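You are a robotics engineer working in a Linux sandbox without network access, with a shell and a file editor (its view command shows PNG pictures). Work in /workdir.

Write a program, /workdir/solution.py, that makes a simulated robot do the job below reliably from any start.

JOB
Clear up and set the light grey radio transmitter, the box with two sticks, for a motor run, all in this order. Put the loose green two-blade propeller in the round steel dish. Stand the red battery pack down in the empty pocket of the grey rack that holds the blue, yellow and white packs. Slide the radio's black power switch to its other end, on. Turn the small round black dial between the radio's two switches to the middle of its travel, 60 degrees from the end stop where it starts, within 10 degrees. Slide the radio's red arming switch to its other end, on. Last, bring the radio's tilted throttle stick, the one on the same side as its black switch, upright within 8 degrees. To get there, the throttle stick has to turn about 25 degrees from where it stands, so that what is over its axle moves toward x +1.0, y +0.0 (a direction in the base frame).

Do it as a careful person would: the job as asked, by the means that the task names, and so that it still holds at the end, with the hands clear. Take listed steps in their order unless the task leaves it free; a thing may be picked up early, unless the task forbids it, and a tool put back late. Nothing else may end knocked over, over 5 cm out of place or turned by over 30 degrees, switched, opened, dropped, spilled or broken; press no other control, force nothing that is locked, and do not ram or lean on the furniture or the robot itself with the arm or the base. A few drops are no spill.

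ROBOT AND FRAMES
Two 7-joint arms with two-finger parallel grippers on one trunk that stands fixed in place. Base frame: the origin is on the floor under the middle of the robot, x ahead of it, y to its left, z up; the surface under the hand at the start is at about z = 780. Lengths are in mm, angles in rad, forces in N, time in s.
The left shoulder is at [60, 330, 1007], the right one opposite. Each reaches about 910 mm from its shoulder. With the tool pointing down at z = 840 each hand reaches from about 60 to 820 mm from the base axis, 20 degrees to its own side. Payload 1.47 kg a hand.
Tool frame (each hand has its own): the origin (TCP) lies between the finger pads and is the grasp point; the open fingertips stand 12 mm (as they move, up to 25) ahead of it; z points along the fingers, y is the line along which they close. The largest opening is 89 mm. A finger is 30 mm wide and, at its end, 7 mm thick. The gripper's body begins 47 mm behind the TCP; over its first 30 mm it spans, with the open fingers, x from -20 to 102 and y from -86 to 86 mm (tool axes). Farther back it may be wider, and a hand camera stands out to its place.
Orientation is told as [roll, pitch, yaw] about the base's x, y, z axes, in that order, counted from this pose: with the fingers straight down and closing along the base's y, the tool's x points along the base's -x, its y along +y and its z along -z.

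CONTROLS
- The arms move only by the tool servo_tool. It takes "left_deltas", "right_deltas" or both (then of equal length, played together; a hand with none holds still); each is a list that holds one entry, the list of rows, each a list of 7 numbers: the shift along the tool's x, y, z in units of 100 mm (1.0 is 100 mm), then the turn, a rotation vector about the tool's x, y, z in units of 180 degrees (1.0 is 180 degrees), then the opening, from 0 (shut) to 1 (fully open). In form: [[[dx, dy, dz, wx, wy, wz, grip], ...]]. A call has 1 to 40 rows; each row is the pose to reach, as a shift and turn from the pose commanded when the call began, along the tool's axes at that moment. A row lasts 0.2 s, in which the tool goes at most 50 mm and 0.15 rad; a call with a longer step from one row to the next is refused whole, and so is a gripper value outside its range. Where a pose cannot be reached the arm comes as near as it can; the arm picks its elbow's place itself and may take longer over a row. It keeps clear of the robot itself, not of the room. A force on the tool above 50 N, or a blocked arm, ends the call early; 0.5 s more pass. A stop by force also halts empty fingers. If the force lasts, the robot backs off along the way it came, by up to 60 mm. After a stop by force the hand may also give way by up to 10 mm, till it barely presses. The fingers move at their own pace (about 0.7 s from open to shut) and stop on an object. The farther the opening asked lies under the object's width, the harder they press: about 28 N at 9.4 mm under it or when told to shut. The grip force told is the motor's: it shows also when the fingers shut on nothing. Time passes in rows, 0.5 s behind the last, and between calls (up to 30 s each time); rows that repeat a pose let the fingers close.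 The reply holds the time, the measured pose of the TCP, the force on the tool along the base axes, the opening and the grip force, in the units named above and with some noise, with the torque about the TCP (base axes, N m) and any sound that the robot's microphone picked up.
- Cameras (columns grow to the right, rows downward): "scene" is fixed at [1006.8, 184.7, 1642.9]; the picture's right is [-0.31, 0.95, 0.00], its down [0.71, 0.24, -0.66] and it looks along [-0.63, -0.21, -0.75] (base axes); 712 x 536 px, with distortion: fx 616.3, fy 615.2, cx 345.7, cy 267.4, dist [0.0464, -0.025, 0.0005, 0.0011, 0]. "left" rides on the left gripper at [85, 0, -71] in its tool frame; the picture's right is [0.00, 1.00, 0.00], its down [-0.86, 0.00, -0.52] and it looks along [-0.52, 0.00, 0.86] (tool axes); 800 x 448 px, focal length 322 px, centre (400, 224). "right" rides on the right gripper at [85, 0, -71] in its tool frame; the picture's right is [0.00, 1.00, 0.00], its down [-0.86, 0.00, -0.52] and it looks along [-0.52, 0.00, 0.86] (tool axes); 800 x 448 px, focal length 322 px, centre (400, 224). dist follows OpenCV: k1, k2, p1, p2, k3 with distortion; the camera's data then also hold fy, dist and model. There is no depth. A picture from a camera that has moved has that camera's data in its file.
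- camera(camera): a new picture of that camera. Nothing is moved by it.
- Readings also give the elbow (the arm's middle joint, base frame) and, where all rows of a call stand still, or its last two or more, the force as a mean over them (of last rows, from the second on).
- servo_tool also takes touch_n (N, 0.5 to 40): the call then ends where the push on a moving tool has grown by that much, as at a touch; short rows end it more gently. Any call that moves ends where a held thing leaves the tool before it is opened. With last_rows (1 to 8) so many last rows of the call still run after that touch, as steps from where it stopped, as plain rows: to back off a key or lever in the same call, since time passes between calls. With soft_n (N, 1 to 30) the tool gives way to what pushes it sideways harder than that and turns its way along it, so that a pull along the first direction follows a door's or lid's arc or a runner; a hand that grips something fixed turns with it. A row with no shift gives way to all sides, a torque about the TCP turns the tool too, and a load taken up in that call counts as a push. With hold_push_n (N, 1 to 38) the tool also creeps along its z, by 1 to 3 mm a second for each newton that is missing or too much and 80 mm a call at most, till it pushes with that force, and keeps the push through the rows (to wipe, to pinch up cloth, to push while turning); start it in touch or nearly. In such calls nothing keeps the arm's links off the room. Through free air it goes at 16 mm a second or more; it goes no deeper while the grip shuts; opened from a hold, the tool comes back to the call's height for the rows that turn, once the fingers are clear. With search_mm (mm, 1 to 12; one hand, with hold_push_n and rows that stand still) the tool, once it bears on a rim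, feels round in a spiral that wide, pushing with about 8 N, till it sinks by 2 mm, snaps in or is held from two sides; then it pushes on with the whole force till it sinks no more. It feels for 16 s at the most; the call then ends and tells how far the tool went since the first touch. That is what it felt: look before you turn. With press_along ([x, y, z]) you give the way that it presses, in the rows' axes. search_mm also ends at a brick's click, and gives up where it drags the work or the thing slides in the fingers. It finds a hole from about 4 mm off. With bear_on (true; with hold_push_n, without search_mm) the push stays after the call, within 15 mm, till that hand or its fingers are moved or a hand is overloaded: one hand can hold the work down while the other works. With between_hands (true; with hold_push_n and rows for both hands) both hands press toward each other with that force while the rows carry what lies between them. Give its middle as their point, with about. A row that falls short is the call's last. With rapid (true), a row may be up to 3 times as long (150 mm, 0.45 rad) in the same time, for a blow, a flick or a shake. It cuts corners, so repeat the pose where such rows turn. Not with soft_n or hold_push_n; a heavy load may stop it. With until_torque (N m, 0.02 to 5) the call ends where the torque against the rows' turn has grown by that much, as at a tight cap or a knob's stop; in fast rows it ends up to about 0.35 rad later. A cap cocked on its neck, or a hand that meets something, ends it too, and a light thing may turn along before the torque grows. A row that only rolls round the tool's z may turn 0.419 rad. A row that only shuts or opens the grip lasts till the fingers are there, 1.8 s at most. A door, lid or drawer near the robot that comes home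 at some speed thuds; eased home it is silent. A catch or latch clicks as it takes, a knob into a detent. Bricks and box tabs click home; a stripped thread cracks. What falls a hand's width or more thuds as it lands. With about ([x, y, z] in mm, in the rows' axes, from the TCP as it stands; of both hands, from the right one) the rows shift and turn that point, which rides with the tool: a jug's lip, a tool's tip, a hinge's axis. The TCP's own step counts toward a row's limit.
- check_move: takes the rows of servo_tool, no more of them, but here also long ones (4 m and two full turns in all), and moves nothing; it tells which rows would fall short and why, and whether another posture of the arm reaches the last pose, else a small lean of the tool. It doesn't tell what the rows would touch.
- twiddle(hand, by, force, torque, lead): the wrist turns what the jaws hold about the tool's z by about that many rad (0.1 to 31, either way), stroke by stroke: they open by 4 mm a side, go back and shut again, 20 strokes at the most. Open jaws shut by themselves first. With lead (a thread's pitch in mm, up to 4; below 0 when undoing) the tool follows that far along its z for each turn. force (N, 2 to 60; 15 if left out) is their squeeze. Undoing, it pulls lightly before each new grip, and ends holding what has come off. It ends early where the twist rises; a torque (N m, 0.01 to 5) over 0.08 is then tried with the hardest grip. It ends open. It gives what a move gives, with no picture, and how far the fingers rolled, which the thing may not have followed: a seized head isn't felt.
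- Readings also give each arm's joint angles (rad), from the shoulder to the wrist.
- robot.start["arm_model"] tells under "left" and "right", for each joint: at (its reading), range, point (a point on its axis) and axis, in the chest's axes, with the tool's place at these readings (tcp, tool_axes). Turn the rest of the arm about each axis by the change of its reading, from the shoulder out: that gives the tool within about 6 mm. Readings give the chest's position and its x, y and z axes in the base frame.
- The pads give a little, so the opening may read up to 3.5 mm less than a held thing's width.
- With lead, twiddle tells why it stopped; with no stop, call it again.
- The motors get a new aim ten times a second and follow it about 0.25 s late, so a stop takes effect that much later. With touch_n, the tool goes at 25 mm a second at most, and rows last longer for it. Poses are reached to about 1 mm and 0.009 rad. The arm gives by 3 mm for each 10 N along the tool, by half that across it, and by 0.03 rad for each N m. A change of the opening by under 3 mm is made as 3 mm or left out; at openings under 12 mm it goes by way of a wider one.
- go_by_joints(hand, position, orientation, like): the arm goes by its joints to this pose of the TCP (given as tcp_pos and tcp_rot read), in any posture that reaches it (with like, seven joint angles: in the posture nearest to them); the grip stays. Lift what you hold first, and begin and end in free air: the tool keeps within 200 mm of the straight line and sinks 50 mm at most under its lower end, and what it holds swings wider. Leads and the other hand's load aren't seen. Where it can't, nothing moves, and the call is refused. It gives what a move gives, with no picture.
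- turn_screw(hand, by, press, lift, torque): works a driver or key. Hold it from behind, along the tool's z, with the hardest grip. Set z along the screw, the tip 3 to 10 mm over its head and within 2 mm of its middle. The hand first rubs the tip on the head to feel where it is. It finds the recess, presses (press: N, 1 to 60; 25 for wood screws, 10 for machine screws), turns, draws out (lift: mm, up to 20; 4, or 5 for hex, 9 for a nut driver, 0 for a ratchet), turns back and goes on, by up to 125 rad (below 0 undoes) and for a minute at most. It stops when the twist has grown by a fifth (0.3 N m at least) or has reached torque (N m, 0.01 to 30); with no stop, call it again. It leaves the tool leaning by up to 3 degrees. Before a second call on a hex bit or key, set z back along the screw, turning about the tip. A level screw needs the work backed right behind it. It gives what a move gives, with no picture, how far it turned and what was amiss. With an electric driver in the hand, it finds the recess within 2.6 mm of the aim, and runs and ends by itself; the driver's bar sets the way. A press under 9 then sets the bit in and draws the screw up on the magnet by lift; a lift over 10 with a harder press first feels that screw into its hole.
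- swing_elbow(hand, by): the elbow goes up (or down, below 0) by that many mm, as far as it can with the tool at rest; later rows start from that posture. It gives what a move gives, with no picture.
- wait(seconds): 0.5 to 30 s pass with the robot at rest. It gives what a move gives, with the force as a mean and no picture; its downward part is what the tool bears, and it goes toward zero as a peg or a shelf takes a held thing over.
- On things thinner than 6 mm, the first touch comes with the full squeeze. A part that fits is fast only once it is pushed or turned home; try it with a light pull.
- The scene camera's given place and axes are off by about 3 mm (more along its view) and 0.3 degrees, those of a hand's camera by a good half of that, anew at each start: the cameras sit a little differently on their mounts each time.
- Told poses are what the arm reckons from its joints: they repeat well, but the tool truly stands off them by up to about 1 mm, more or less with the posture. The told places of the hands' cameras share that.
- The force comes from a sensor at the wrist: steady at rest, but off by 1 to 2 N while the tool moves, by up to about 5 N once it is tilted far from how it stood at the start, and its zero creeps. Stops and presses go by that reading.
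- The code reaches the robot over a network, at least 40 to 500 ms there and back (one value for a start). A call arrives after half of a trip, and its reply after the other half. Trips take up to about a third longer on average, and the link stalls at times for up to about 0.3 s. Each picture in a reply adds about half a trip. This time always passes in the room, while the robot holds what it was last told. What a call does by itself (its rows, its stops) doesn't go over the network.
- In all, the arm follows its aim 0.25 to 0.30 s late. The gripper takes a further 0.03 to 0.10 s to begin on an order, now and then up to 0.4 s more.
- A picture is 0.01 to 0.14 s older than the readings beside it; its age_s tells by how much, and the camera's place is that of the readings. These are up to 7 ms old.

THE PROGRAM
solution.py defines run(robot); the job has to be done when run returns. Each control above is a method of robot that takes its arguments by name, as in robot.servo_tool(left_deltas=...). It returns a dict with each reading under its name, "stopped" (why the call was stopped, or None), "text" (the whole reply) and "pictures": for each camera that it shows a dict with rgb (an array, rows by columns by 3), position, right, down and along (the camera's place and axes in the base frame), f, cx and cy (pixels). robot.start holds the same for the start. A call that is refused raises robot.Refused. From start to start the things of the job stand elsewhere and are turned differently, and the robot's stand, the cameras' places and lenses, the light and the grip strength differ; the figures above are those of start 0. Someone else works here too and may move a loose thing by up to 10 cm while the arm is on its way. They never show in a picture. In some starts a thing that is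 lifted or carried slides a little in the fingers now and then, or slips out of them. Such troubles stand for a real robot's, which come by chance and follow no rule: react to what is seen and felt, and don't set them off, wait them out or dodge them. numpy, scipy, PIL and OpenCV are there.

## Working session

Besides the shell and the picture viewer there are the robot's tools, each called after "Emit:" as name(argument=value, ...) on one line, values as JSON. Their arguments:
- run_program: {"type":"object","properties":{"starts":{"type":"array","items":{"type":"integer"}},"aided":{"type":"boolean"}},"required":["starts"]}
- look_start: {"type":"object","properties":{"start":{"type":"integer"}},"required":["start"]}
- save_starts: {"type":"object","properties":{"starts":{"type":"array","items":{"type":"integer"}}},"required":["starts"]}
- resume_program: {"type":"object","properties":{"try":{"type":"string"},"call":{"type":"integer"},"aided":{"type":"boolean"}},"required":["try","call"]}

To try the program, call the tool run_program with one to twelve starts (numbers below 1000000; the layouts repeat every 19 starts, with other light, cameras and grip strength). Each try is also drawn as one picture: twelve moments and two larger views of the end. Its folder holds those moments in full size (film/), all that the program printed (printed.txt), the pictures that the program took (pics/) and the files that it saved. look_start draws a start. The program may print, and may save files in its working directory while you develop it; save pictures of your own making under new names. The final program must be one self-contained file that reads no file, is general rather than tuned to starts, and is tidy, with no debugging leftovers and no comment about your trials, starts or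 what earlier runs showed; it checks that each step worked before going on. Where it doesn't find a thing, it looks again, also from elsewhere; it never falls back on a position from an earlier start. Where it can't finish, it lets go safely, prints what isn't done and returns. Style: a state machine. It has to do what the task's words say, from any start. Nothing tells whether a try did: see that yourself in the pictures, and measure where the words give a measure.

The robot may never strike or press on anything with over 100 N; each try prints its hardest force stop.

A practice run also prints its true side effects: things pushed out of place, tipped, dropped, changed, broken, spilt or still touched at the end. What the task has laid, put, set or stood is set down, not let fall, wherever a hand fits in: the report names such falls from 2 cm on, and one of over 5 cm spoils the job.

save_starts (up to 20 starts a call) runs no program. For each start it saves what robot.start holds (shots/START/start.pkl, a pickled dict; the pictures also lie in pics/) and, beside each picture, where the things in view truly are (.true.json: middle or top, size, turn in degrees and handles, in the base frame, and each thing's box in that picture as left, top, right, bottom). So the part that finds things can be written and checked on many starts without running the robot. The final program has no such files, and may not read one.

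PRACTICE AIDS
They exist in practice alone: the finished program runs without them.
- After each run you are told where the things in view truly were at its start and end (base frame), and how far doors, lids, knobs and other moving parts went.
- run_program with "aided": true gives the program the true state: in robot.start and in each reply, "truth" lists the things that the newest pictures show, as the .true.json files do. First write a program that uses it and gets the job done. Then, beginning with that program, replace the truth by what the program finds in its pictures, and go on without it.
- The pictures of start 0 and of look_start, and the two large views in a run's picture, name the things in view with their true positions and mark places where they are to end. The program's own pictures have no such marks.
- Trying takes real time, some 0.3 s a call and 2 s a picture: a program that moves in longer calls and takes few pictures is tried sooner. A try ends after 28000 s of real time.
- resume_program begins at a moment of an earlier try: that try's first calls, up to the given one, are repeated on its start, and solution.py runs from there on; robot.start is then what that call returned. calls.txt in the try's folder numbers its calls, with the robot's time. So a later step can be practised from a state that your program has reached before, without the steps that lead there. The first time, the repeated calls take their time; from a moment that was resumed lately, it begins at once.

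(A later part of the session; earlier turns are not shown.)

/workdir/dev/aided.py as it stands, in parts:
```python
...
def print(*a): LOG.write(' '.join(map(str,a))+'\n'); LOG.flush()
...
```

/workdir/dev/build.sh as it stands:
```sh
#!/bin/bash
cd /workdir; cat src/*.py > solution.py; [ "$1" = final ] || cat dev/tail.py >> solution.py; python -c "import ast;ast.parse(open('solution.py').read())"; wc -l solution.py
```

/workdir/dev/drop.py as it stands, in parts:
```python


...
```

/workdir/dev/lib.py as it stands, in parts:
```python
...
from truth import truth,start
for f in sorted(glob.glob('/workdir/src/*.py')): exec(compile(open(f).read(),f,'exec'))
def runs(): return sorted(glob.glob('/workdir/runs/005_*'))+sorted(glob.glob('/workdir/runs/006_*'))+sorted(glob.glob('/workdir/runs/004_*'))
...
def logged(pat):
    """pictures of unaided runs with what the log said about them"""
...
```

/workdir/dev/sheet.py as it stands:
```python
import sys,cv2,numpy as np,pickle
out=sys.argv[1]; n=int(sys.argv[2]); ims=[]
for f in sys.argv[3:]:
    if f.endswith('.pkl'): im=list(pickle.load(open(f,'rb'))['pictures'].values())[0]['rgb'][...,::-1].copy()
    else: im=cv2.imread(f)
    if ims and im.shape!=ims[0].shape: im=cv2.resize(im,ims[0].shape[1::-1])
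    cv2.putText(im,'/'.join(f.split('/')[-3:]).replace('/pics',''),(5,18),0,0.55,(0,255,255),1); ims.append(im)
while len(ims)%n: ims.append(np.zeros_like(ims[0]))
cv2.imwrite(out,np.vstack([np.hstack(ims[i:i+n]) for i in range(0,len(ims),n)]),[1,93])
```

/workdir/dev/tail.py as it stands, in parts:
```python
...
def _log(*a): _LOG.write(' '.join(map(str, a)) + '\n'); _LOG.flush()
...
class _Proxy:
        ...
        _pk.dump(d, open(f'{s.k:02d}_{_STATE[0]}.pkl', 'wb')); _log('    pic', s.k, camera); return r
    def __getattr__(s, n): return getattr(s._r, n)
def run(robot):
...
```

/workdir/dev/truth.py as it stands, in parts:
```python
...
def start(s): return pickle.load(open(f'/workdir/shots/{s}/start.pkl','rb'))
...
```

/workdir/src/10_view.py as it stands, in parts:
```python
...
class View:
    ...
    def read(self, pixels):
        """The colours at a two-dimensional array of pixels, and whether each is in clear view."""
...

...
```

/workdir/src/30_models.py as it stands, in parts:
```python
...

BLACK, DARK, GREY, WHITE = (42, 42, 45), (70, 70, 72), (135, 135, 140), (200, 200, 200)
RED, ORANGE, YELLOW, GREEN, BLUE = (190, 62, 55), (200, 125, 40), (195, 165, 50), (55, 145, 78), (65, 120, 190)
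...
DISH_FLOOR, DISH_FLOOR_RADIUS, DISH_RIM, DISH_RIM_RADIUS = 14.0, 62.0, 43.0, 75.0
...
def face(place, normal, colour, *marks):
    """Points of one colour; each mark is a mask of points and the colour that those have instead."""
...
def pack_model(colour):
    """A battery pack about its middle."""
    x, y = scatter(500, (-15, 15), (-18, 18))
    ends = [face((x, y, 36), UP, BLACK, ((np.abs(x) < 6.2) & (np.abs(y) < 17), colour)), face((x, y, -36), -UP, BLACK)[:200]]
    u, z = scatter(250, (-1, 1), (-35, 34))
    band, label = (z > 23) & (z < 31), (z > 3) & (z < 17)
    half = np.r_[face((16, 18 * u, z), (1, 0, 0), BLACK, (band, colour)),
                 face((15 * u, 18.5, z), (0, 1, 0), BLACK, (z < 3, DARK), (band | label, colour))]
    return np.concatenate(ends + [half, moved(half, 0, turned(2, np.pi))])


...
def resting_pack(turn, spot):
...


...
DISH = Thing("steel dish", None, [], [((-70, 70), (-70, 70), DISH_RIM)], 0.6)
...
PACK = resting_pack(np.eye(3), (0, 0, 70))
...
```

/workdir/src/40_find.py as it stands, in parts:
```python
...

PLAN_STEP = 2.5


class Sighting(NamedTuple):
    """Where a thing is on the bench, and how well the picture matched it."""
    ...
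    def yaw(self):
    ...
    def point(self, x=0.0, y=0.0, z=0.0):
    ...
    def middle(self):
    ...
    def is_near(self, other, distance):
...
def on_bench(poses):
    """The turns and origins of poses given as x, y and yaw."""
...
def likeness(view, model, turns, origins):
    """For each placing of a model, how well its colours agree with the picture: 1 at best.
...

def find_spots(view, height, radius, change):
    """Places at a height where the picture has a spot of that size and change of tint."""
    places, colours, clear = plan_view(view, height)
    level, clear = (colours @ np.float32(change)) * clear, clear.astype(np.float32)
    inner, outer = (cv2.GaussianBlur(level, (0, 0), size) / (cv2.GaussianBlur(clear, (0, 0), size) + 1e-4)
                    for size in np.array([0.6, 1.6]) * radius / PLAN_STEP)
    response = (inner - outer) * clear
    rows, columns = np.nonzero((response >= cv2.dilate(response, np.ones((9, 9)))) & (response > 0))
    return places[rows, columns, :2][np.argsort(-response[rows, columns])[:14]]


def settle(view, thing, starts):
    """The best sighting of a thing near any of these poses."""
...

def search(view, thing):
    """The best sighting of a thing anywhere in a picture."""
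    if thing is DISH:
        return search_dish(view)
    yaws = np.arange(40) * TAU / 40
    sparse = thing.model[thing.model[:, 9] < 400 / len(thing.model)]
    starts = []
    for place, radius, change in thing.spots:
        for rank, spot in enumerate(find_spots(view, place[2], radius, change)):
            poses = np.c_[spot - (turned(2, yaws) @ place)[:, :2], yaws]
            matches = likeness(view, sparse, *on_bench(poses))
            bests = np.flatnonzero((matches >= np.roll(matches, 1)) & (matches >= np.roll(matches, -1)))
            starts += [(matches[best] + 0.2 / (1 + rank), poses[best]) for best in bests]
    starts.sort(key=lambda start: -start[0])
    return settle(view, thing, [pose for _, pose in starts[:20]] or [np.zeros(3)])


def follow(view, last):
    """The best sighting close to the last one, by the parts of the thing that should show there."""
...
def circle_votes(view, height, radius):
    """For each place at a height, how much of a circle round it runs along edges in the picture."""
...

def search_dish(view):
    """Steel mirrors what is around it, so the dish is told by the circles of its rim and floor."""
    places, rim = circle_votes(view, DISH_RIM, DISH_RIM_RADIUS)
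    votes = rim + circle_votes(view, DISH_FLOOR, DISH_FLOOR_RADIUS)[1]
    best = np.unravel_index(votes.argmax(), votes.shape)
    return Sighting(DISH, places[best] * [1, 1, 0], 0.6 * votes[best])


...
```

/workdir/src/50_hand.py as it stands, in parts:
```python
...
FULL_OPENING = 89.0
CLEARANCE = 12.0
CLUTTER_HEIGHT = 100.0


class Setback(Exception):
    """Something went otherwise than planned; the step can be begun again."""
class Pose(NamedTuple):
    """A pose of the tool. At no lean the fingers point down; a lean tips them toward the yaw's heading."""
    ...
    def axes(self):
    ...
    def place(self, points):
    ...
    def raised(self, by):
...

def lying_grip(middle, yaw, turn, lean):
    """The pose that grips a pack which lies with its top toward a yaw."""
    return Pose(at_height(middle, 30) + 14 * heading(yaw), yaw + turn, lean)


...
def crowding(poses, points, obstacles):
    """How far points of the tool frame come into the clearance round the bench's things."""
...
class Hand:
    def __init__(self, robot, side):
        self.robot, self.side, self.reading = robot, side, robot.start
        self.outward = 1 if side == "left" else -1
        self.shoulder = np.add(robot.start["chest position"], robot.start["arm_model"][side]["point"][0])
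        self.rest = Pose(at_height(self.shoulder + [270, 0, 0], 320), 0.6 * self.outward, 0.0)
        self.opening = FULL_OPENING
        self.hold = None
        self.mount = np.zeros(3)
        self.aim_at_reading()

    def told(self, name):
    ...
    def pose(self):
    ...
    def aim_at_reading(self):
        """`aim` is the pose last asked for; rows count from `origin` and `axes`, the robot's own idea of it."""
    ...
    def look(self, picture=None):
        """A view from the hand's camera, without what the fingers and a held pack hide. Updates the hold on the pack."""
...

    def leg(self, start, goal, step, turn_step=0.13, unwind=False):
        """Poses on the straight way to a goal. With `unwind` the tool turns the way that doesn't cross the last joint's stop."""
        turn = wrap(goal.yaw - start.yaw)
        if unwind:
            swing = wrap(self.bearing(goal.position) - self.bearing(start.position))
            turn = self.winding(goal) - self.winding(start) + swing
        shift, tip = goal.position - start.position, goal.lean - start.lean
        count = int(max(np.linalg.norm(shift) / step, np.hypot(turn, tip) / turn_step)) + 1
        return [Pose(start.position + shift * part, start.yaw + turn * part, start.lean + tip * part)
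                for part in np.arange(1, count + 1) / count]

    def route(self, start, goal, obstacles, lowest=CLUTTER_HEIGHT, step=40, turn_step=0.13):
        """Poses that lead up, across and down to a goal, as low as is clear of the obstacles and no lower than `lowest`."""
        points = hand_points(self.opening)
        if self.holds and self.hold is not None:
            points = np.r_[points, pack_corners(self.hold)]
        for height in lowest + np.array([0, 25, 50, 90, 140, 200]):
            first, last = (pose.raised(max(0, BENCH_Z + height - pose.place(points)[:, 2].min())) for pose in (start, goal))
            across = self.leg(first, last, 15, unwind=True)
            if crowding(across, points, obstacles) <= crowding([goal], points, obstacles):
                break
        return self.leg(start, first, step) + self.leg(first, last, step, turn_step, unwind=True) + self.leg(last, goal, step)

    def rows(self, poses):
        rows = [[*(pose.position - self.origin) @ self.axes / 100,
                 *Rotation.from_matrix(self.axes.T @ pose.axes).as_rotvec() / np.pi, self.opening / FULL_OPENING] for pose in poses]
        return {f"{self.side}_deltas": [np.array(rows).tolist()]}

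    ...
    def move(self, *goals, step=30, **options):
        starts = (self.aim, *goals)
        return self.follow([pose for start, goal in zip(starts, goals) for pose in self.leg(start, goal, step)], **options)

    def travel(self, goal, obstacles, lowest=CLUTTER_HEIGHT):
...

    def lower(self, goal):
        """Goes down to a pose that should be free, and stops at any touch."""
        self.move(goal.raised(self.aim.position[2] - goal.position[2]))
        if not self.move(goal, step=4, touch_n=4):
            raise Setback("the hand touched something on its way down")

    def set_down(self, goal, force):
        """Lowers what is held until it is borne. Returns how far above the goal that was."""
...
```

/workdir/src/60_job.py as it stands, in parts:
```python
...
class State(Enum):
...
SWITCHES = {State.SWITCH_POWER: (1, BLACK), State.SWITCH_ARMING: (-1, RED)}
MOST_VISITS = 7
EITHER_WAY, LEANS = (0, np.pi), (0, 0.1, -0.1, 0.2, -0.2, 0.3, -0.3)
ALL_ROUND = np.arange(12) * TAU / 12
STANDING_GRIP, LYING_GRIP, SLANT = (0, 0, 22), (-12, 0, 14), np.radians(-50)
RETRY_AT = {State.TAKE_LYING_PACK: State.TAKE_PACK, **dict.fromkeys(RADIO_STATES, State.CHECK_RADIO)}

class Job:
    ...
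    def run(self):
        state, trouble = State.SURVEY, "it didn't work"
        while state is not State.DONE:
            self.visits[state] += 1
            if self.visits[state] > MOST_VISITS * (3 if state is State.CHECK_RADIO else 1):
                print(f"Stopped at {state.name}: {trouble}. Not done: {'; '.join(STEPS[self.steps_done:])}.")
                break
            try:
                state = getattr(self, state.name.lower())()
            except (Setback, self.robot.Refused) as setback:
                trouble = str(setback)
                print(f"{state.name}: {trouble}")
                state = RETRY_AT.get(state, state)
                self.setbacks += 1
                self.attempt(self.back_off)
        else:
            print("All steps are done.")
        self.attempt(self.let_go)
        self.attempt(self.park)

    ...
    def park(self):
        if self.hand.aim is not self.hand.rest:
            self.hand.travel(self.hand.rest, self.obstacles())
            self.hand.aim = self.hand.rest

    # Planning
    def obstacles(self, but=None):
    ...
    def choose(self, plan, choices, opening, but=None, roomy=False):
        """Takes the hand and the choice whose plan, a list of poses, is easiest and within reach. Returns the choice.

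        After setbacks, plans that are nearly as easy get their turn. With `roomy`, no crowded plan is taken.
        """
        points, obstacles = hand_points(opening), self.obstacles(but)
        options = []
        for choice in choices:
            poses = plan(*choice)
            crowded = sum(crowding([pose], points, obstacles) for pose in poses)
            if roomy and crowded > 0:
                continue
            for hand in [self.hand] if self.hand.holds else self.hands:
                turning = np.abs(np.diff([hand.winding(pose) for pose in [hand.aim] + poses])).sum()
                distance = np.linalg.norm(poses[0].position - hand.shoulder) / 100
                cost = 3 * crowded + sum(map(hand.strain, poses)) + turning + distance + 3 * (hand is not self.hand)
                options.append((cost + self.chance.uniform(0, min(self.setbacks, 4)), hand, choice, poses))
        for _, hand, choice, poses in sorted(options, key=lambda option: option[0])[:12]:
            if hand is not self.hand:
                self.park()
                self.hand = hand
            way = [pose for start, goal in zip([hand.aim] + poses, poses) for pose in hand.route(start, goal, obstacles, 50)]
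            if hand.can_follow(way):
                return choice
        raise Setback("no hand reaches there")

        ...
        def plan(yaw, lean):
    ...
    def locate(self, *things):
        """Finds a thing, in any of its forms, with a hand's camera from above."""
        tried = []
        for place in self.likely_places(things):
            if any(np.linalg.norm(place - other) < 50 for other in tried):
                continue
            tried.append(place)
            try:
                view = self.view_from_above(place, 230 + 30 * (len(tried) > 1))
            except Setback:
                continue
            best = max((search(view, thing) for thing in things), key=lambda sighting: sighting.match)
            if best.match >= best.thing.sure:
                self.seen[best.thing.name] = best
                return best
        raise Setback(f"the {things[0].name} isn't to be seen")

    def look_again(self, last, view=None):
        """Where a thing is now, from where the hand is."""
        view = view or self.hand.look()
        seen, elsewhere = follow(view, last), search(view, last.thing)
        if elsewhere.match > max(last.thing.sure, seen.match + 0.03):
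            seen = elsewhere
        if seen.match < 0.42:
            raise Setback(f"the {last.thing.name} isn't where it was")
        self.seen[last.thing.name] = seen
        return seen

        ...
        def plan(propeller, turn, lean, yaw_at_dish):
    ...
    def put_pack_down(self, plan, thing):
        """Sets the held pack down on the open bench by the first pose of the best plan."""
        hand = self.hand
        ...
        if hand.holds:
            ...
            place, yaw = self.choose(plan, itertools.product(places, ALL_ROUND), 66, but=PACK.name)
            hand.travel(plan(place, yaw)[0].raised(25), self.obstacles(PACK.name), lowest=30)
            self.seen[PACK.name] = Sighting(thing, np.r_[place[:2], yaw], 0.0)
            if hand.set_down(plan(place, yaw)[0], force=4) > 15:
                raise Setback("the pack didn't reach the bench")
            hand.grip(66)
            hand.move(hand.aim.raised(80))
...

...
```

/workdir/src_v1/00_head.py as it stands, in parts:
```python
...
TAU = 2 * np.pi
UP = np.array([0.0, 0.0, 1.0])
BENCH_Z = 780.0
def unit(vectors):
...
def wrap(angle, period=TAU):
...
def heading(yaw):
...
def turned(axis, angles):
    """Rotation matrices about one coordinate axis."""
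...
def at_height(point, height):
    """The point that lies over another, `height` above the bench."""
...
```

```bash
cd /workdir && cat runs/009*/map.txt
```

```text
360 330 pick     .    .    .    .    .    4    .   27   27   27   27
360 330 stand    .    .    .    .    .    .    .   27   27   27   27
360 330 both     .    .    .    .    .    4    .   27   27   27   27
360 130 pick     .    .    .    .    .    .    .    .   27   27   27
360 130 stand    .    .    .    .    .    .    .    .   27   27   27
360 130 both     .    .    .    .    .    .    .    .   27   27   27
360 -50 pick     x    x    x    x    x    x    x    x    x   17   17
360 -50 stand    x    x    x    x    x    x    x    x    x   17   17
360 -50 both     x    x    x    x    x    x    x    x    x   17   17
450 330 pick     .    .    .    .    .    .    .   27   27   27    x
450 330 stand    .    .    .    .    .    .    .   27   27   27    x
450 330 both     .    .    .    .    .    .    .   27   27   27    x
450 100 pick     .    .    .    .    .    .    .    .    7   27   27
450 100 stand    .    .    .    .    .    .    .    .    7   27   27
450 100 both     .    .    .    .    .    .    .    .    7   27   27
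560 250 pick     .    .    .    .    .    .    .    7    7    7    7
560 250 stand    .    .    .    .    .    .    .    7    7    7    7
560 250 both     .    .    .    .    .    .    .    7    7    7    7
```

```bash
cd /workdir/dev && cat > t7.py <<'EOF'
import lib
from lib import *
C=[]
for v in logged('008*'):
    if v.side=='scene' or v.width<50: continue
    r=[x for x in v.res if x[1] in('red pack(side)','red pack(label)') and x[3]>0.7]
    if r:
        r=[x for x in r if x[0]=='follow'] or sorted(r,key=lambda x:-x[3])
        if 'start2/19' in v.name or 'start2/21' in v.name: continue
        C.append((v,r[0][1],r[0][2]))
def build(body,bench):
    lib.BLACK=body; lib.BENCH=bench
    return {'red pack(side)':lib.resting_pack(turned(1, TAU / 4), (27, 0, 30)),'red pack(label)':lib.resting_pack(turned(1, TAU / 4) @ turned(2, TAU / 4), (18, 0, 35))}
print([c[0].name[9:14] for c in C])
for body,bench in (((42,42,45),(76,93,84)),((60,60,64),(76,93,84)),((70,70,74),(72,95,80)),((80,80,85),(70,95,78))):
    M=build(body,bench); T=[];F=[];O=[]
    for v,n,p in C:
        T.append(settle(v,M[n],[p]).match)
        q=p+[54*np.cos(p[2]),54*np.sin(p[2]),np.pi]
        F.append(settle(v,M[n],[q]).match)
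        O.append(max([search(v,M[k]).match for k in M if k!=n]+[search(v,PACK).match]))
    print(body,bench); print(' T',np.round(T,2)); print(' F',np.round(F,2)); print(' O',np.round(O,2))
EOF
python t7.py; cd ..; grep -n "lying\|==\|follow red\|!!" runs/008_start4/log.txt | sed -n '/SEAT/,/CHECK_RADIO/p' | cut -c1-120 | head -40
```

```text
['1/17_', '1/18_', '1/19_', '2/17_', '2/18_', '2/20_', '2/22_', '2/23_', '2/24_', '2/25_', '2/26_', '2/27_', '2/28_', '2/29_', '4/19_', '4/20_', '4/22_', '4/23_', '6/20_', '6/21_', '6/22_', '6/23_', '6/24_', '6/25_', '6/30_']
(42, 42, 45) (76, 93, 84)
 T [0.87 0.85 0.79 0.81 0.71 0.72 0.73 0.79 0.79 0.8  0.86 0.84 0.73 0.76
 0.74 0.73 0.82 0.79 0.88 0.85 0.83 0.84 0.86 0.8  0.76]
 F [0.47 0.58 0.41 0.33 0.78 0.78 0.6  0.69 0.55 0.61 0.58 0.54 0.48 0.78
 0.21 0.2  0.29 0.78 0.49 0.2  0.3  0.48 0.4  0.26 0.6 ]
 O [0.57 0.58 0.51 0.68 0.63 0.63 0.54 0.44 0.61 0.6  0.59 0.63 0.61 0.65
 0.59 0.53 0.65 0.62 0.53 0.58 0.69 0.55 0.52 0.47 0.81]
(60, 60, 64) (76, 93, 84)
 T [0.88 0.85 0.79 0.87 0.82 0.82 0.76 0.81 0.81 0.82 0.88 0.86 0.76 0.87
 0.77 0.79 0.84 0.86 0.87 0.85 0.82 0.85 0.87 0.81 0.76]
 F [0.49 0.58 0.43 0.34 0.83 0.82 0.69 0.69 0.57 0.71 0.68 0.55 0.62 0.83
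 0.24 0.22 0.3  0.84 0.52 0.2  0.29 0.51 0.4  0.27 0.64]
 O [0.57 0.65 0.47 0.68 0.63 0.63 0.56 0.55 0.62 0.61 0.45 0.45 0.63 0.67
 0.62 0.54 0.65 0.62 0.66 0.63 0.71 0.6  0.65 0.52 0.81]
(70, 70, 74) (72, 95, 80)
 T [0.88 0.83 0.77 0.87 0.84 0.84 0.76 0.81 0.8  0.83 0.87 0.85 0.77 0.9
 0.77 0.77 0.82 0.85 0.85 0.84 0.81 0.84 0.88 0.82 0.77]
 F [0.5  0.57 0.43 0.34 0.82 0.82 0.7  0.66 0.56 0.72 0.69 0.53 0.65 0.83
 0.25 0.22 0.31 0.83 0.52 0.18 0.28 0.51 0.39 0.27 0.64]
 O [0.58 0.66 0.49 0.68 0.63 0.63 0.56 0.53 0.61 0.6  0.45 0.63 0.63 0.66
 0.63 0.63 0.65 0.62 0.65 0.65 0.71 0.61 0.68 0.68 0.81]
(80, 80, 85) (70, 95, 78)
 T [0.86 0.81 0.75 0.84 0.84 0.84 0.76 0.81 0.79 0.82 0.86 0.84 0.77 0.9
 0.76 0.74 0.79 0.83 0.83 0.83 0.8  0.83 0.87 0.81 0.73]
 F [0.5  0.57 0.43 0.34 0.81 0.81 0.7  0.63 0.54 0.72 0.68 0.51 0.65 0.82
 0.25 0.22 0.31 0.82 0.51 0.18 0.27 0.64 0.39 0.27 0.64]
 O [0.58 0.66 0.49 0.68 0.63 0.63 0.55 0.52 0.6  0.59 0.45 0.62 0.62 0.65
 0.63 0.61 0.65 0.62 0.66 0.66 0.71 0.61 0.68 0.68 0.81]
88:== SEAT_PACK t 86.5
89:== CHECK_RACK t 86.5
95:      follow red pack (651.3,179.9,121.5) m0.10
96:== TAKE_PACK t 89.8
102:== TAKE_LYING_PACK t 93.2
118:!!  Setback no hand reaches there
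119:== TAKE_PACK t 58.1
147:== TAKE_LYING_PACK t 110.4
150:      follow red pack(side) (584.1,123.5,71.6) m0.73
155:      follow red pack(side) (585.2,123.2,70.3) m0.63
158:== LAY_PACK_OUT t 124.0
164:== TAKE_PACK t 134.6
170:== TAKE_LYING_PACK t 136.8
173:      follow red pack(side) (359.8,149.5,59.6) m0.79
178:      follow red pack(side) (359.3,149.9,59.2) m0.70
181:== STAND_PACK_UP t 150.6
187:== TAKE_PACK t 161.5
195:      follow red pack (361.2,272.5,60.1) m0.88
200:      follow red pack (361.3,272.1,60.4) m0.85
203:== SEAT_PACK t 177.4
212:== CHECK_RACK t 192.4
219:      follow red pack (657.7,174.9,116.8) m0.88
220:== CHECK_RADIO t 197.4
```

```bash
cd /workdir/dev && cat > t7.py <<'EOF'
import lib
from lib import *
C=[]
for v in logged('00[678]*'):
    if v.side=='scene' or v.width<50: continue
    r=[x for x in v.res if x[1] in('red pack(side)','red pack(label)','red pack') and x[3]>0.7]
    if r and v.state.startswith('take') and not ('start17' in v.name and int(v.name.split('/')[1][:2])>15):
        r=[x for x in r if x[0]=='follow'] or sorted(r,key=lambda x:-x[3])
        if '8_start2/19' in v.name or '8_start2/21' in v.name: continue
        if r[0][1]=='red pack' and v.tcp[2]<1000: continue
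        C.append((v,r[0][1],r[0][2]))
def build(body,bench):
    lib.BLACK=body; lib.BENCH=bench
    return {'red pack':lib.resting_pack(np.eye(3),(0,0,70)),'red pack(side)':lib.resting_pack(turned(1, TAU / 4), (27, 0, 30)),'red pack(label)':lib.resting_pack(turned(1, TAU / 4) @ turned(2, TAU / 4), (18, 0, 35))}
def plain(v,s):
    m=s.thing.model; return likeness(v,m[m[:,7]<0.3],*on_bench(s.pose[None]))[0]
for body,bench in (((56,56,60),(72,95,80)),):
    M=build(body,bench)
    for v,n,p in C:
        T=settle(v,M[n],[p]); O=[search(v,M[k]) for k in M if k!=n]
        if n!='red pack': O.append(settle(v,M[n],[p+[54*np.cos(p[2]),54*np.sin(p[2]),np.pi]]))
        print(v.name[2:16].ljust(14),n[8:].ljust(7),*['%.2f/%.2f'%(s.match,plain(v,s)) for s in [T]+O],' margin %.2f %.2f'%(T.match-max(s.match for s in O),min(T.match+0.5*plain(v,T)-s.match-0.5*plain(v,s) for s in O)/1.5))
EOF
python t7.py
```

```text
6_start0/14_ta         0.84/0.31 0.64/0.02 0.69/0.00  margin 0.15 0.20
6_start5/17_ta         0.88/0.44 0.58/0.21 0.64/0.10  margin 0.23 0.27
7_start12/13_t         0.87/0.38 0.66/0.07 0.67/0.18  margin 0.20 0.20
7_start14/13_t         0.85/0.46 0.58/-0.03 0.62/0.16  margin 0.23 0.25
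7_start15/13_t         0.86/0.42 0.64/0.07 0.63/0.05  margin 0.22 0.26
7_start16/13_t         0.88/0.44 0.71/0.17 0.62/0.19  margin 0.18 0.21
7_start17/13_t         0.87/0.37 0.66/0.09 0.59/0.21  margin 0.20 0.23
7_start18/14_t         0.87/0.34 0.66/0.08 0.57/-0.08  margin 0.21 0.23
7_start3/13_ta         0.85/0.37 0.62/0.07 0.58/0.23  margin 0.24 0.23
8_start1/13_ta         0.89/0.49 0.55/0.15 0.56/0.18  margin 0.33 0.33
8_start1/17_ta (label) 0.88/0.48 0.62/-0.08 0.56/0.04 0.49/0.13  margin 0.26 0.36
8_start1/18_ta (label) 0.84/0.45 0.54/0.34 0.64/0.09 0.58/0.32  margin 0.20 0.22
8_start1/19_ta (label) 0.78/0.39 0.46/0.15 0.54/0.33 0.43/0.20  margin 0.24 0.18
8_start2/13_ta         0.90/0.53 0.59/0.21 0.63/0.05  margin 0.27 0.31
8_start2/17_ta (side)  0.86/0.64 0.71/0.39 0.57/0.06 0.34/0.24  margin 0.15 0.19
8_start2/18_ta (side)  0.81/0.44 0.63/0.38 0.49/0.30 0.81/0.28  margin -0.00 0.05
8_start2/20_ta (side)  0.81/0.44 0.63/0.39 0.49/0.32 0.81/0.28  margin -0.00 0.06
8_start2/22_ta (side)  0.75/0.51 0.54/0.26 0.56/0.14 0.67/0.04  margin 0.09 0.21
8_start2/23_ta (side)  0.81/0.47 0.44/0.25 0.53/-0.06 0.67/0.22  margin 0.14 0.17
8_start2/24_ta (side)  0.80/0.40 0.34/0.21 0.60/-0.06 0.53/0.22  margin 0.20 0.24
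8_start2/25_ta (side)  0.82/0.58 0.58/0.28 0.60/-0.05 0.69/0.08  margin 0.14 0.26
8_start2/26_ta (side)  0.87/0.57 0.44/0.28 0.45/0.04 0.65/0.08  margin 0.22 0.31
8_start2/27_ta (side)  0.85/0.43 0.40/0.31 0.63/-0.05 0.53/0.20  margin 0.23 0.29
8_start2/28_ta (side)  0.76/0.50 0.57/0.20 0.63/0.29 0.59/-0.07  margin 0.13 0.16
8_start2/29_ta (side)  0.87/0.56 0.66/0.47 0.64/0.08 0.81/0.25  margin 0.05 0.14
8_start4/13_ta         0.88/0.43 0.63/0.07 0.62/0.05  margin 0.25 0.28
8_start4/19_ta (side)  0.77/0.37 0.63/0.14 0.60/0.03 0.23/-0.02  margin 0.14 0.17
8_start4/20_ta (side)  0.76/0.41 0.48/0.18 0.62/0.50 0.21/0.00  margin 0.15 0.07
8_start4/22_ta (side)  0.83/0.62 0.67/0.45 0.57/0.66 0.30/0.28  margin 0.16 0.16
8_start4/23_ta (side)  0.84/0.56 0.63/0.39 0.43/0.28 0.82/0.23  margin 0.02 0.13
8_start4/25_ta         0.88/0.50 0.69/0.22 0.64/0.30  margin 0.19 0.22
8_start6/16_ta         0.85/0.41 0.63/0.11 0.64/0.19  margin 0.21 0.21
8_start6/20_ta (label) 0.87/0.51 0.49/0.20 0.64/0.09 0.51/0.12  margin 0.23 0.29
8_start6/21_ta (label) 0.84/0.51 0.50/0.23 0.63/0.18 0.19/-0.08  margin 0.21 0.25
8_start6/22_ta (label) 0.82/0.42 0.43/0.21 0.70/0.07 0.28/-0.10  margin 0.12 0.20
8_start6/23_ta (label) 0.84/0.49 0.55/0.21 0.59/0.05 0.51/0.17  margin 0.25 0.29
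8_start6/24_ta (label) 0.87/0.45 0.53/0.19 0.65/0.31 0.39/0.25  margin 0.22 0.19
8_start6/25_ta (label) 0.81/0.42 0.42/0.20 0.51/0.10 0.27/0.05  margin 0.31 0.31
8_start6/26_ta         0.86/0.34 0.67/0.09 0.52/0.19  margin 0.19 0.21
8_start6/30_ta         0.82/0.38 0.70/0.22 0.78/0.37  margin 0.04 0.03
```

```bash
cd /workdir && sed -n '/STAND_PACK_UP/,/CHECK_RADIO/p' runs/008_start6/log.txt | cut -c1-150; sed -n '96,150p' runs/008_start4/log.txt | cut -c1-150 | grep -v check; python dev/sheet.py /tmp/a.jpg 2 runs/008_start6/30_*.pkl runs/008_start6/31_*.pkl
```

```text
== STAND_PACK_UP t 157.2
   l 16 [384.  220.4 855. ] y-60 l40 top 860 err [0.4 0.3 0.2] F [ 0.1 -0.1 -1.8] w 33.2 c 98 
   l 5 [384.  220.4 838. ] y-60 l40 top 852 err [0.2 0.  0.1] F [ 0.1  0.1 -1.5] w 33.2 c 99 
   l 10 [384.  220.4 824. ] y-60 l40 top 837 err [-0.5  0.1  7.2] F [-0.1  0.1 -0.1] w 33.2 c 100 ['stopped in row 7 (left hand): the force on the too
   l 3 [384.  220.4 831.2] y-60 l40 top 831 err [-0.5  0.1  0. ] F [ 0.1  0.1 -0.1] w 66.4 c 101 
   l 3 [384.  220.4 911.2] y-60 l40 top 911 err [-0.1  0.2  0. ] F [ 0.1  0.3 -0.2] w 66.4 c 102 
== TAKE_PACK t 167.9
   l 8 [ 377.5  231.7 1010. ] y-60 l0 top 1010 err [ 0.1 -0.2 -0.4] F [-0.2  0.3 -0.4] w 66.4 c 104 
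    pic 26 left
      search red pack (389.9,210.5,31.3) m0.82
      search red pack(side) (415.6,213.3,221.1) m0.62
      search red pack(label) (790.1,206.6,354.8) m0.52
   l 14 [389.9 210.5 918. ] y-149 l0 top 1010 err [0.  0.2 0.1] F [-0.1  0.4  0. ] w 70.4 c 107 
    pic 27 left
      follow red pack (389.5,210.6,30.1) m0.86
      search red pack (389.7,210.4,210.3) m0.86
   l 1 [389.5 210.6 918. ] y-150 l0 top 918 err [-0.4 -0.7  0.3] F [-0.1  0.1 -0.3] w 70.4 c 109 
   l 21 [389.5 210.6 838. ] y-150 l0 top 914 err [ 0.3 -0.1 -0.1] F [ 0.2  0.  -0.2] w 70.4 c 110 
    pic 28 left
      follow red pack (389.5,210.9,29.9) m0.85
      search red pack (389.4,210.9,30.0) m0.84
   l 3 [389.5 210.6 838. ] y-150 l0 top 838 err [0.3 0.1 0.3] F [ 0.   0.4 -0.1] w 38.1 c 112 
== SEAT_PACK t 184.7
   l 24 [623.7 467.3 888. ] y-67 l0 top 938 err [-123.3 -135.7   49.8] F [ 0.4  0.2 -0.1] w 0.0 c 114 ['heard: thud', 'stopped in row 13 (left hand): 
!!  Setback stopped in row 13 (left hand): the held thing left the tool; the commanded pose is now the measured one
== SEAT_PACK t 187.9
== CHECK_RACK t 187.9
   l 3 [500.4 331.6 937.8] y-111 l0 top 938 err [ 0.  -0.1  0.2] F [ 0.   0.1 -0.2] w 88.9 c 115 
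   l 7 [635.5 464.8 970. ] y-90 l0 top 970 err [-0.7  0.1  0.1] F [ 0.3 -0.1 -0.2] w 88.9 c 117 
    pic 29 left
      follow rack (625.6,468.5,292.7) m0.81
      search rack (625.6,468.5,292.7) m0.81
      follow red pack (635.1,467.0,294.5) m0.15
== TAKE_PACK t 191.6
   l 7 [ 512.9  353.3 1010. ] y-120 l0 top 1010 err [-0.5 -0.5 -0.5] F [0.  0.1 0. ] w 88.9 c 120 
    pic 30 left
      search red pack (471.6,301.2,237.5) m0.81
      search red pack(side) (442.3,265.5,58.0) m0.66
      search red pack(label) (795.2,212.1,318.0) m0.76
   l 5 [471.6 301.2 918. ] y-123 l0 top 1010 err [-0.1  0.5  0.1] F [-0.1  0.2 -0.3] w 69.5 c 123 
    pic 31 left
      follow red pack (470.9,301.0,238.5) m0.85
      search red pack (470.9,301.1,238.4) m0.85
   l 1 [470.9 301.  918. ] y-122 l0 top 918 err [-0.   0.1  0.8] F [ 0.2 -0.2 -0.2] w 69.5 c 125 
   l 21 [470.9 301.  838. ] y-122 l0 top 914 err [ 0.8 -0.   0. ] F [-0.1  0.2 -0.2] w 69.5 c 126 
    pic 32 left
      follow red pack (470.7,301.5,238.2) m0.85
      search red pack (470.8,301.4,238.1) m0.85
   l 3 [470.9 301.  838. ] y-122 l0 top 838 err [-0.2  0.1  0. ] F [-0.5  0.5 -0.1] w 38.1 c 128 
== SEAT_PACK t 207.7
   l 19 [625.6 468.5 888. ] y-67 l0 top 938 err [-0.3 -0.2 -0.5] F [-0.2  0.2 -1.9] w 38.1 c 130 
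    pic 33 left
      read_hold [-0.6  22.19 -0.  ]
      follow rack (624.6,467.5,296.2) m0.64
   l 1 [625.4 469.  888. ] y-67 l-0 top 888 err [-0.   0.6  0.8] F [-0.2  0.1 -1.8] w 38.1 c 132 
   l 9 [625.4 469.  852.2] y-67 l-0 top 884 err [-0.4  0.4 -0.6] F [-0.1  0.2 -1.8] w 38.1 c 133 
   l 10 [625.4 469.  838.2] y-67 l-0 top 851 err [0.7 0.1 5. ] F [ 0.   0.5 -0.1] w 38.1 c 134 ['stopped in row 11 (left hand): the force on the tool 
   l 3 [625.4 469.  843.2] y-67 l-0 top 843 err [0.7 0.1 0. ] F [-0.2  0.3 -0.3] w 60.5 c 135 
== CHECK_RACK t 221.7
   l 5 [625.4 469.  910. ] y-67 l-0 top 910 err [-0.1  0.6  0.4] F [ 0.1  0.3 -0.3] w 60.5 c 136 
   l 3 [625.4 469.  910. ] y-67 l-0 top 910 err [ 0.7 -0.4  0.2] F [ 0.   0.1 -0.4] w 88.9 c 137 
   l 8 [615.5 453.3 970. ] y-30 l0 top 970 err [-0.3 -0.2 -0.2] F [-0.1  0.1 -0.1] w 88.9 c 139 
    pic 34 left
      follow rack (623.2,468.0,293.4) m0.70
      search rack (623.3,468.0,293.4) m0.69
      follow red pack (625.7,469.1,292.7) m0.82
== CHECK_RADIO t 227.3
== TAKE_PACK t 89.8
   l 7 [ 563.4   76.6 1010. ] y60 l0 top 1010 err [-0.   0.   0.1] F [-0.2  0.4  0.2] w 89.0 c 57 
    pic 17 left
      search red pack (582.4,128.1,62.6) m0.62
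      search red pack(side) (585.1,123.8,70.4) m0.68
      search red pack(label) (834.5,111.3,21.4) m0.70
== TAKE_LYING_PACK t 93.2
   l 11 [ 330.   330.1 1100. ] y34 l0 top 1100 err [-0.1  0.3  0.4] F [-0.2  0.3 -0.2] w 89.0 c 60 
!!  Setback no hand reaches there
== TAKE_PACK t 58.1
    pic 18 scene
      search red pack (612.0,113.8,68.5) m0.62
      search red pack(side) (591.6,118.1,76.3) m0.69
      search red pack(label) (592.1,115.8,71.4) m0.53
      search red pack (494.5,23.0,71.7) m0.83
      search red pack(side) (522.6,17.3,262.0) m0.52
      search red pack(label) (894.9,421.8,287.6) m0.64
      search red pack (484.8,-0.5,240.0) m0.60
      search red pack(side) (500.0,10.5,58.8) m0.64
      search red pack(label) (507.0,23.4,54.1) m0.67
   l 12 [ 485.4   10.9 1040. ] y30 l0 top 1100 err [ 0.6 -0.   0.3] F [ 0.   0.4 -0.2] w 89.0 c 88 
    pic 19 left
      search red pack (570.4,125.2,56.3) m0.58
      search red pack(side) (584.3,124.3,68.3) m0.74
      search red pack(label) (880.8,409.8,37.1) m0.59
== TAKE_LYING_PACK t 110.4
   l 8 [589.4 137.3 890. ] y68 l0 top 1040 err [-0.1 -0.5 -0.1] F [-0.3  0.4  0. ] w 65.9 c 91 
    pic 20 left
      follow red pack(side) (584.1,123.5,71.6) m0.73
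```

View /tmp/a.jpg

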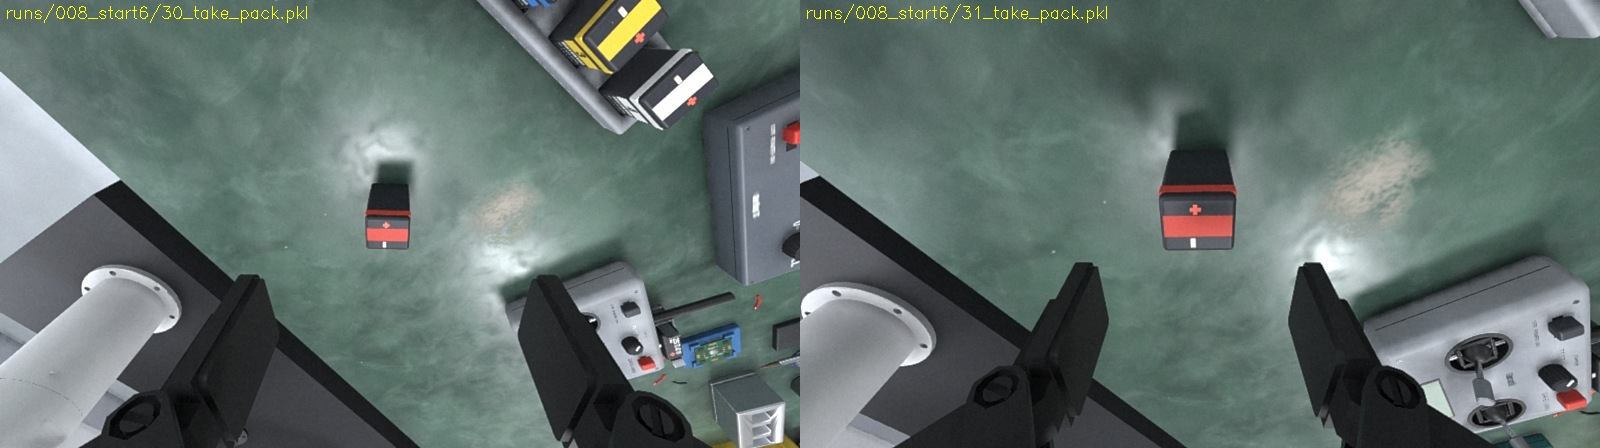

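```bash
cd /workdir && cat > dev/ed.py <<'EOF'
def sub(f,a,b):
    f='/workdir/src/'+{'v':'10_view.py','m':'30_models.py','f':'40_find.py','h':'50_hand.py','j':'60_job.py','0':'00_head.py','c':'20_mount.py'}[f]
    s=open(f).read(); assert s.count(a)==1,(f,a,s.count(a)); open(f,'w').write(s.replace(a,b))
EOF
python - <<'EOF'
import sys; sys.path.insert(0,'dev')
from ed import sub
sub('m','BLACK, DARK, GREY, WHITE = (42, 42, 45), (70, 70, 72),','BLACK, CHARCOAL, DARK, GREY, WHITE = (42, 42, 45), (56, 56, 60), (70, 70, 72),')
sub('m','''    ends = [face((x, y, 36), UP, BLACK, ((np.abs(x) < 6.2) & (np.abs(y) < 17), colour)), face((x, y, -36), -UP, BLACK)[:200]]''','''    ends = [face((x, y, 36), UP, CHARCOAL, ((np.abs(x) < 6.2) & (np.abs(y) < 17), colour)), face((x, y, -36), -UP, CHARCOAL)[:200]]''')
sub('m','(1, 0, 0), BLACK, (band, colour))','(1, 0, 0), CHARCOAL, (band, colour))')
sub('m','(0, 1, 0), BLACK, (z < 3, DARK)','(0, 1, 0), CHARCOAL, (z < 3, DARK)')
sub('f','''def search(view, thing):
    """The best sighting of a thing anywhere in a picture."""
    if thing is DISH:
        return search_dish(view)''','''def is_around(places, near):
    """Which places are close enough to be meant by `near`; all of them, if that is None."""
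    return np.ones(places.shape[:-1], bool) if near is None else np.linalg.norm((places - near)[..., :2], axis=-1) < SURROUNDINGS


def search(view, thing, near=None):
    """The best sighting of a thing in a picture: anywhere, or around a place."""
    if thing is DISH:
        return search_dish(view, near)''')
sub('f','find_spots(view, place[2], radius, change))','find_spots(view, place[2], radius, change, near))')
sub('f','def find_spots(view, height, radius, change):','def find_spots(view, height, radius, change, near):')
sub('f','(inner - outer) * clear\n','(inner - outer) * clear * is_around(places, near)\n')
sub('f','PLAN_STEP = 2.5\n','PLAN_STEP = 2.5\nSURROUNDINGS = 170.0\n')
sub('f','''        return search_dish(view)
    _, facing''','''        return search_dish(view, last.point())
    _, facing''')
sub('f','def search_dish(view):','def search_dish(view, near):')
sub('f','votes = rim + circle_votes(view, DISH_FLOOR, DISH_FLOOR_RADIUS)[1]','votes = (rim + circle_votes(view, DISH_FLOOR, DISH_FLOOR_RADIUS)[1]) * is_around(places, near)')
sub('j','max((search(view, thing) for thing in things)','max((search(view, thing, place) for thing in things)')
sub('j','''        seen, elsewhere = follow(view, last), search(view, last.thing)
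        if elsewhere.match > max(last.thing.sure, seen.match + 0.03):
            seen = elsewhere
''','''        seen = follow(view, last)
        if seen.match < last.thing.sure or not seen.is_near(last, 10):
            elsewhere = search(view, last.thing, last.middle())
            if elsewhere.match > max(last.thing.sure, seen.match + 0.03):
                seen = elsewhere
''')
# hand
sub('h','''        rows = [[*(pose.position - self.origin) @ self.axes / 100,
                 *Rotation.from_matrix(self.axes.T @ pose.axes).as_rotvec() / np.pi, self.opening / FULL_OPENING] for pose in poses]
''','''        rows, turn = [], np.zeros(3)
        for pose in poses:
            shortest = Rotation.from_matrix(self.axes.T @ pose.axes).as_rotvec() / np.pi
            turn = min(shortest, shortest - 2 * unit(shortest), key=lambda way: np.linalg.norm(way - turn))
            rows.append([*(pose.position - self.origin) @ self.axes / 100, *turn, self.opening / FULL_OPENING])
''')
sub('h','''        """Poses that lead up, across and down to a goal, as low as is clear of the obstacles and no lower than `lowest`."""
''','''        """Poses that lead up, across and down to a goal, as low as is clear of the obstacles and no lower than `lowest`.

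        A tool that leans far makes the way across upright, which keeps the wrist from folding over.
        """
''')
sub('h','''        for height in lowest + np.array([0, 25, 50, 90, 140, 200]):
            first, last = (pose.raised(max(0, BENCH_Z + height - pose.place(points)[:, 2].min())) for pose in (start, goal))
            across = self.leg(first, last, 15, unwind=True)
            if crowding(across, points, obstacles) <= crowding([goal], points, obstacles):
                break
        return self.leg(start, first, step) + self.leg(first, last, step, turn_step, unwind=True) + self.leg(last, goal, step)
''','''        stations = [start, goal]
        if max(abs(start.lean), abs(goal.lean)) > 0.45 and abs(wrap(goal.yaw - start.yaw)) > 0.3:
            stations[1:1] = start._replace(lean=0.0), goal._replace(lean=0.0)
        for height in lowest + np.array([0, 25, 50, 90, 140, 200]):
            lifted = [pose.raised(max(0, BENCH_Z + height - pose.place(points)[:, 2].min())) for pose in stations]
            if crowding(self.legs(lifted, 15, unwind=True), points, obstacles) <= crowding([goal], points, obstacles):
                break
        return self.leg(start, lifted[0], step) + self.legs(lifted, step, unwind=True) + self.leg(lifted[-1], goal, step)
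''')
sub('h','lowest=CLUTTER_HEIGHT, step=40, turn_step=0.13):','lowest=CLUTTER_HEIGHT, step=40):')
sub('h','def leg(self, start, goal, step, turn_step=0.13, unwind=False):','def leg(self, start, goal, step, unwind=False):')
sub('h','np.hypot(turn, tip) / turn_step','np.hypot(turn, tip) / TURN_STEP')
sub('h','CLEARANCE = 12.0\n','TURN_STEP = 0.13\nCLEARANCE = 12.0\n')
sub('h','''    def route(self''','''    def legs(self, stations, step, unwind=False):
        return [pose for start, goal in zip(stations, stations[1:]) for pose in self.leg(start, goal, step, unwind)]

    def route(self''')
sub('h','''        starts = (self.aim, *goals)
        return self.follow([pose for start, goal in zip(starts, goals) for pose in self.leg(start, goal, step)], **options)
''','''        return self.follow(self.legs((self.aim, *goals), step), **options)
''')
sub('h','''    def lower(self, goal):''','''    def park(self, obstacles):
        """Goes to the rest pose, in the posture that the arm first had there."""
        if self.aim is self.rest:
            return
        try:
            self.travel(self.rest, obstacles)
        except Setback:
            if self.posture is None or self.pose.position[2] < BENCH_Z + 200:
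                raise
        if self.posture is None:
            self.posture = self.told("joint angles")
        if np.abs(self.told("joint angles") - self.posture).max() > 0.8 and not self.holds:
            self.reading = self.robot.go_by_joints(hand=self.side, position=self.rest.position.tolist(),
                                                   orientation=[0, 0, self.rest.yaw], like=self.posture.tolist())
            self.aim_at_reading()
        self.aim = self.rest

    def lower(self, goal):''')
sub('h','        self.hold = None\n','        self.hold = self.posture = None\n')
sub('h','''def lying_grip(middle, yaw, turn, lean):
    """The pose that grips a pack which lies with its top toward a yaw."""
    return Pose(at_height(middle, 30) + 14 * heading(yaw), yaw + turn, lean)''','''def lying_grip(middle, yaw, turn, lean):
    """The pose that grips a pack which lies with its top toward a yaw."""
    return Pose(at_height(middle, 30) + LYING_GRIP[2] * heading(yaw), yaw + turn, lean)''')
sub('h','CLUTTER_HEIGHT = 100.0\n','CLUTTER_HEIGHT = 100.0\nSTANDING_GRIP, LYING_GRIP, SLANT = (0, 0, 22), (-12, 0, 6), np.radians(-55)\n')
sub('j','STANDING_GRIP, LYING_GRIP, SLANT = (0, 0, 22), (-12, 0, 14), np.radians(-50)\n','')
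sub('j','''        if self.hand.aim is not self.hand.rest:
            self.hand.travel(self.hand.rest, self.obstacles())
            self.hand.aim = self.hand.rest
''','''        self.hand.park(self.obstacles())
''')
sub('j','''        raise Setback("no hand reaches there")''','''        if options and not self.hand.holds:
            self.park()
        raise Setback("no hand reaches there")''')
sub('j','''            hand.travel(plan(place, yaw)[0].raised(25), self.obstacles(PACK.name), lowest=30)
            self.seen[PACK.name] = Sighting(thing, np.r_[place[:2], yaw], 0.0)
            if hand.set_down(plan(place, yaw)[0], force=4) > 15:
                raise Setback("the pack didn't reach the bench")
''','''            hand.travel(plan(place, yaw)[0].raised(35), self.obstacles(PACK.name), lowest=30)
            if thing is PACK:
                hand.look()
                hand.move(plan(place, yaw)[0].raised(25))
            self.seen[PACK.name] = Sighting(thing, np.r_[place[:2], yaw], 0.0)
            hand.set_down(plan(place, yaw)[0], force=4)
''')
sub('j','MOST_VISITS = 7\n','MOST_VISITS = {**dict.fromkeys(State, 8), State.TAKE_PACK: 14, State.CHECK_RADIO: 24}\n')
sub('j','MOST_VISITS * (3 if state is State.CHECK_RADIO else 1):','MOST_VISITS[state]:')
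s=open('dev/tail.py').read()
s=s.replace("    def __getattr__","""    def go_by_joints(s, **k):
        _N[0] += 1; _log('   !! go_by_joints', s.last[k['hand'] + '_joint angles'], np.round(k['like'], 2)); s.last = s._r.go_by_joints(**k); return s.last
    def __getattr__""")
open('dev/tail.py','w').write(s)
EOF
dev/build.sh && cat dev/drop.py >> solution.py
```

```text
1281 solution.py
```

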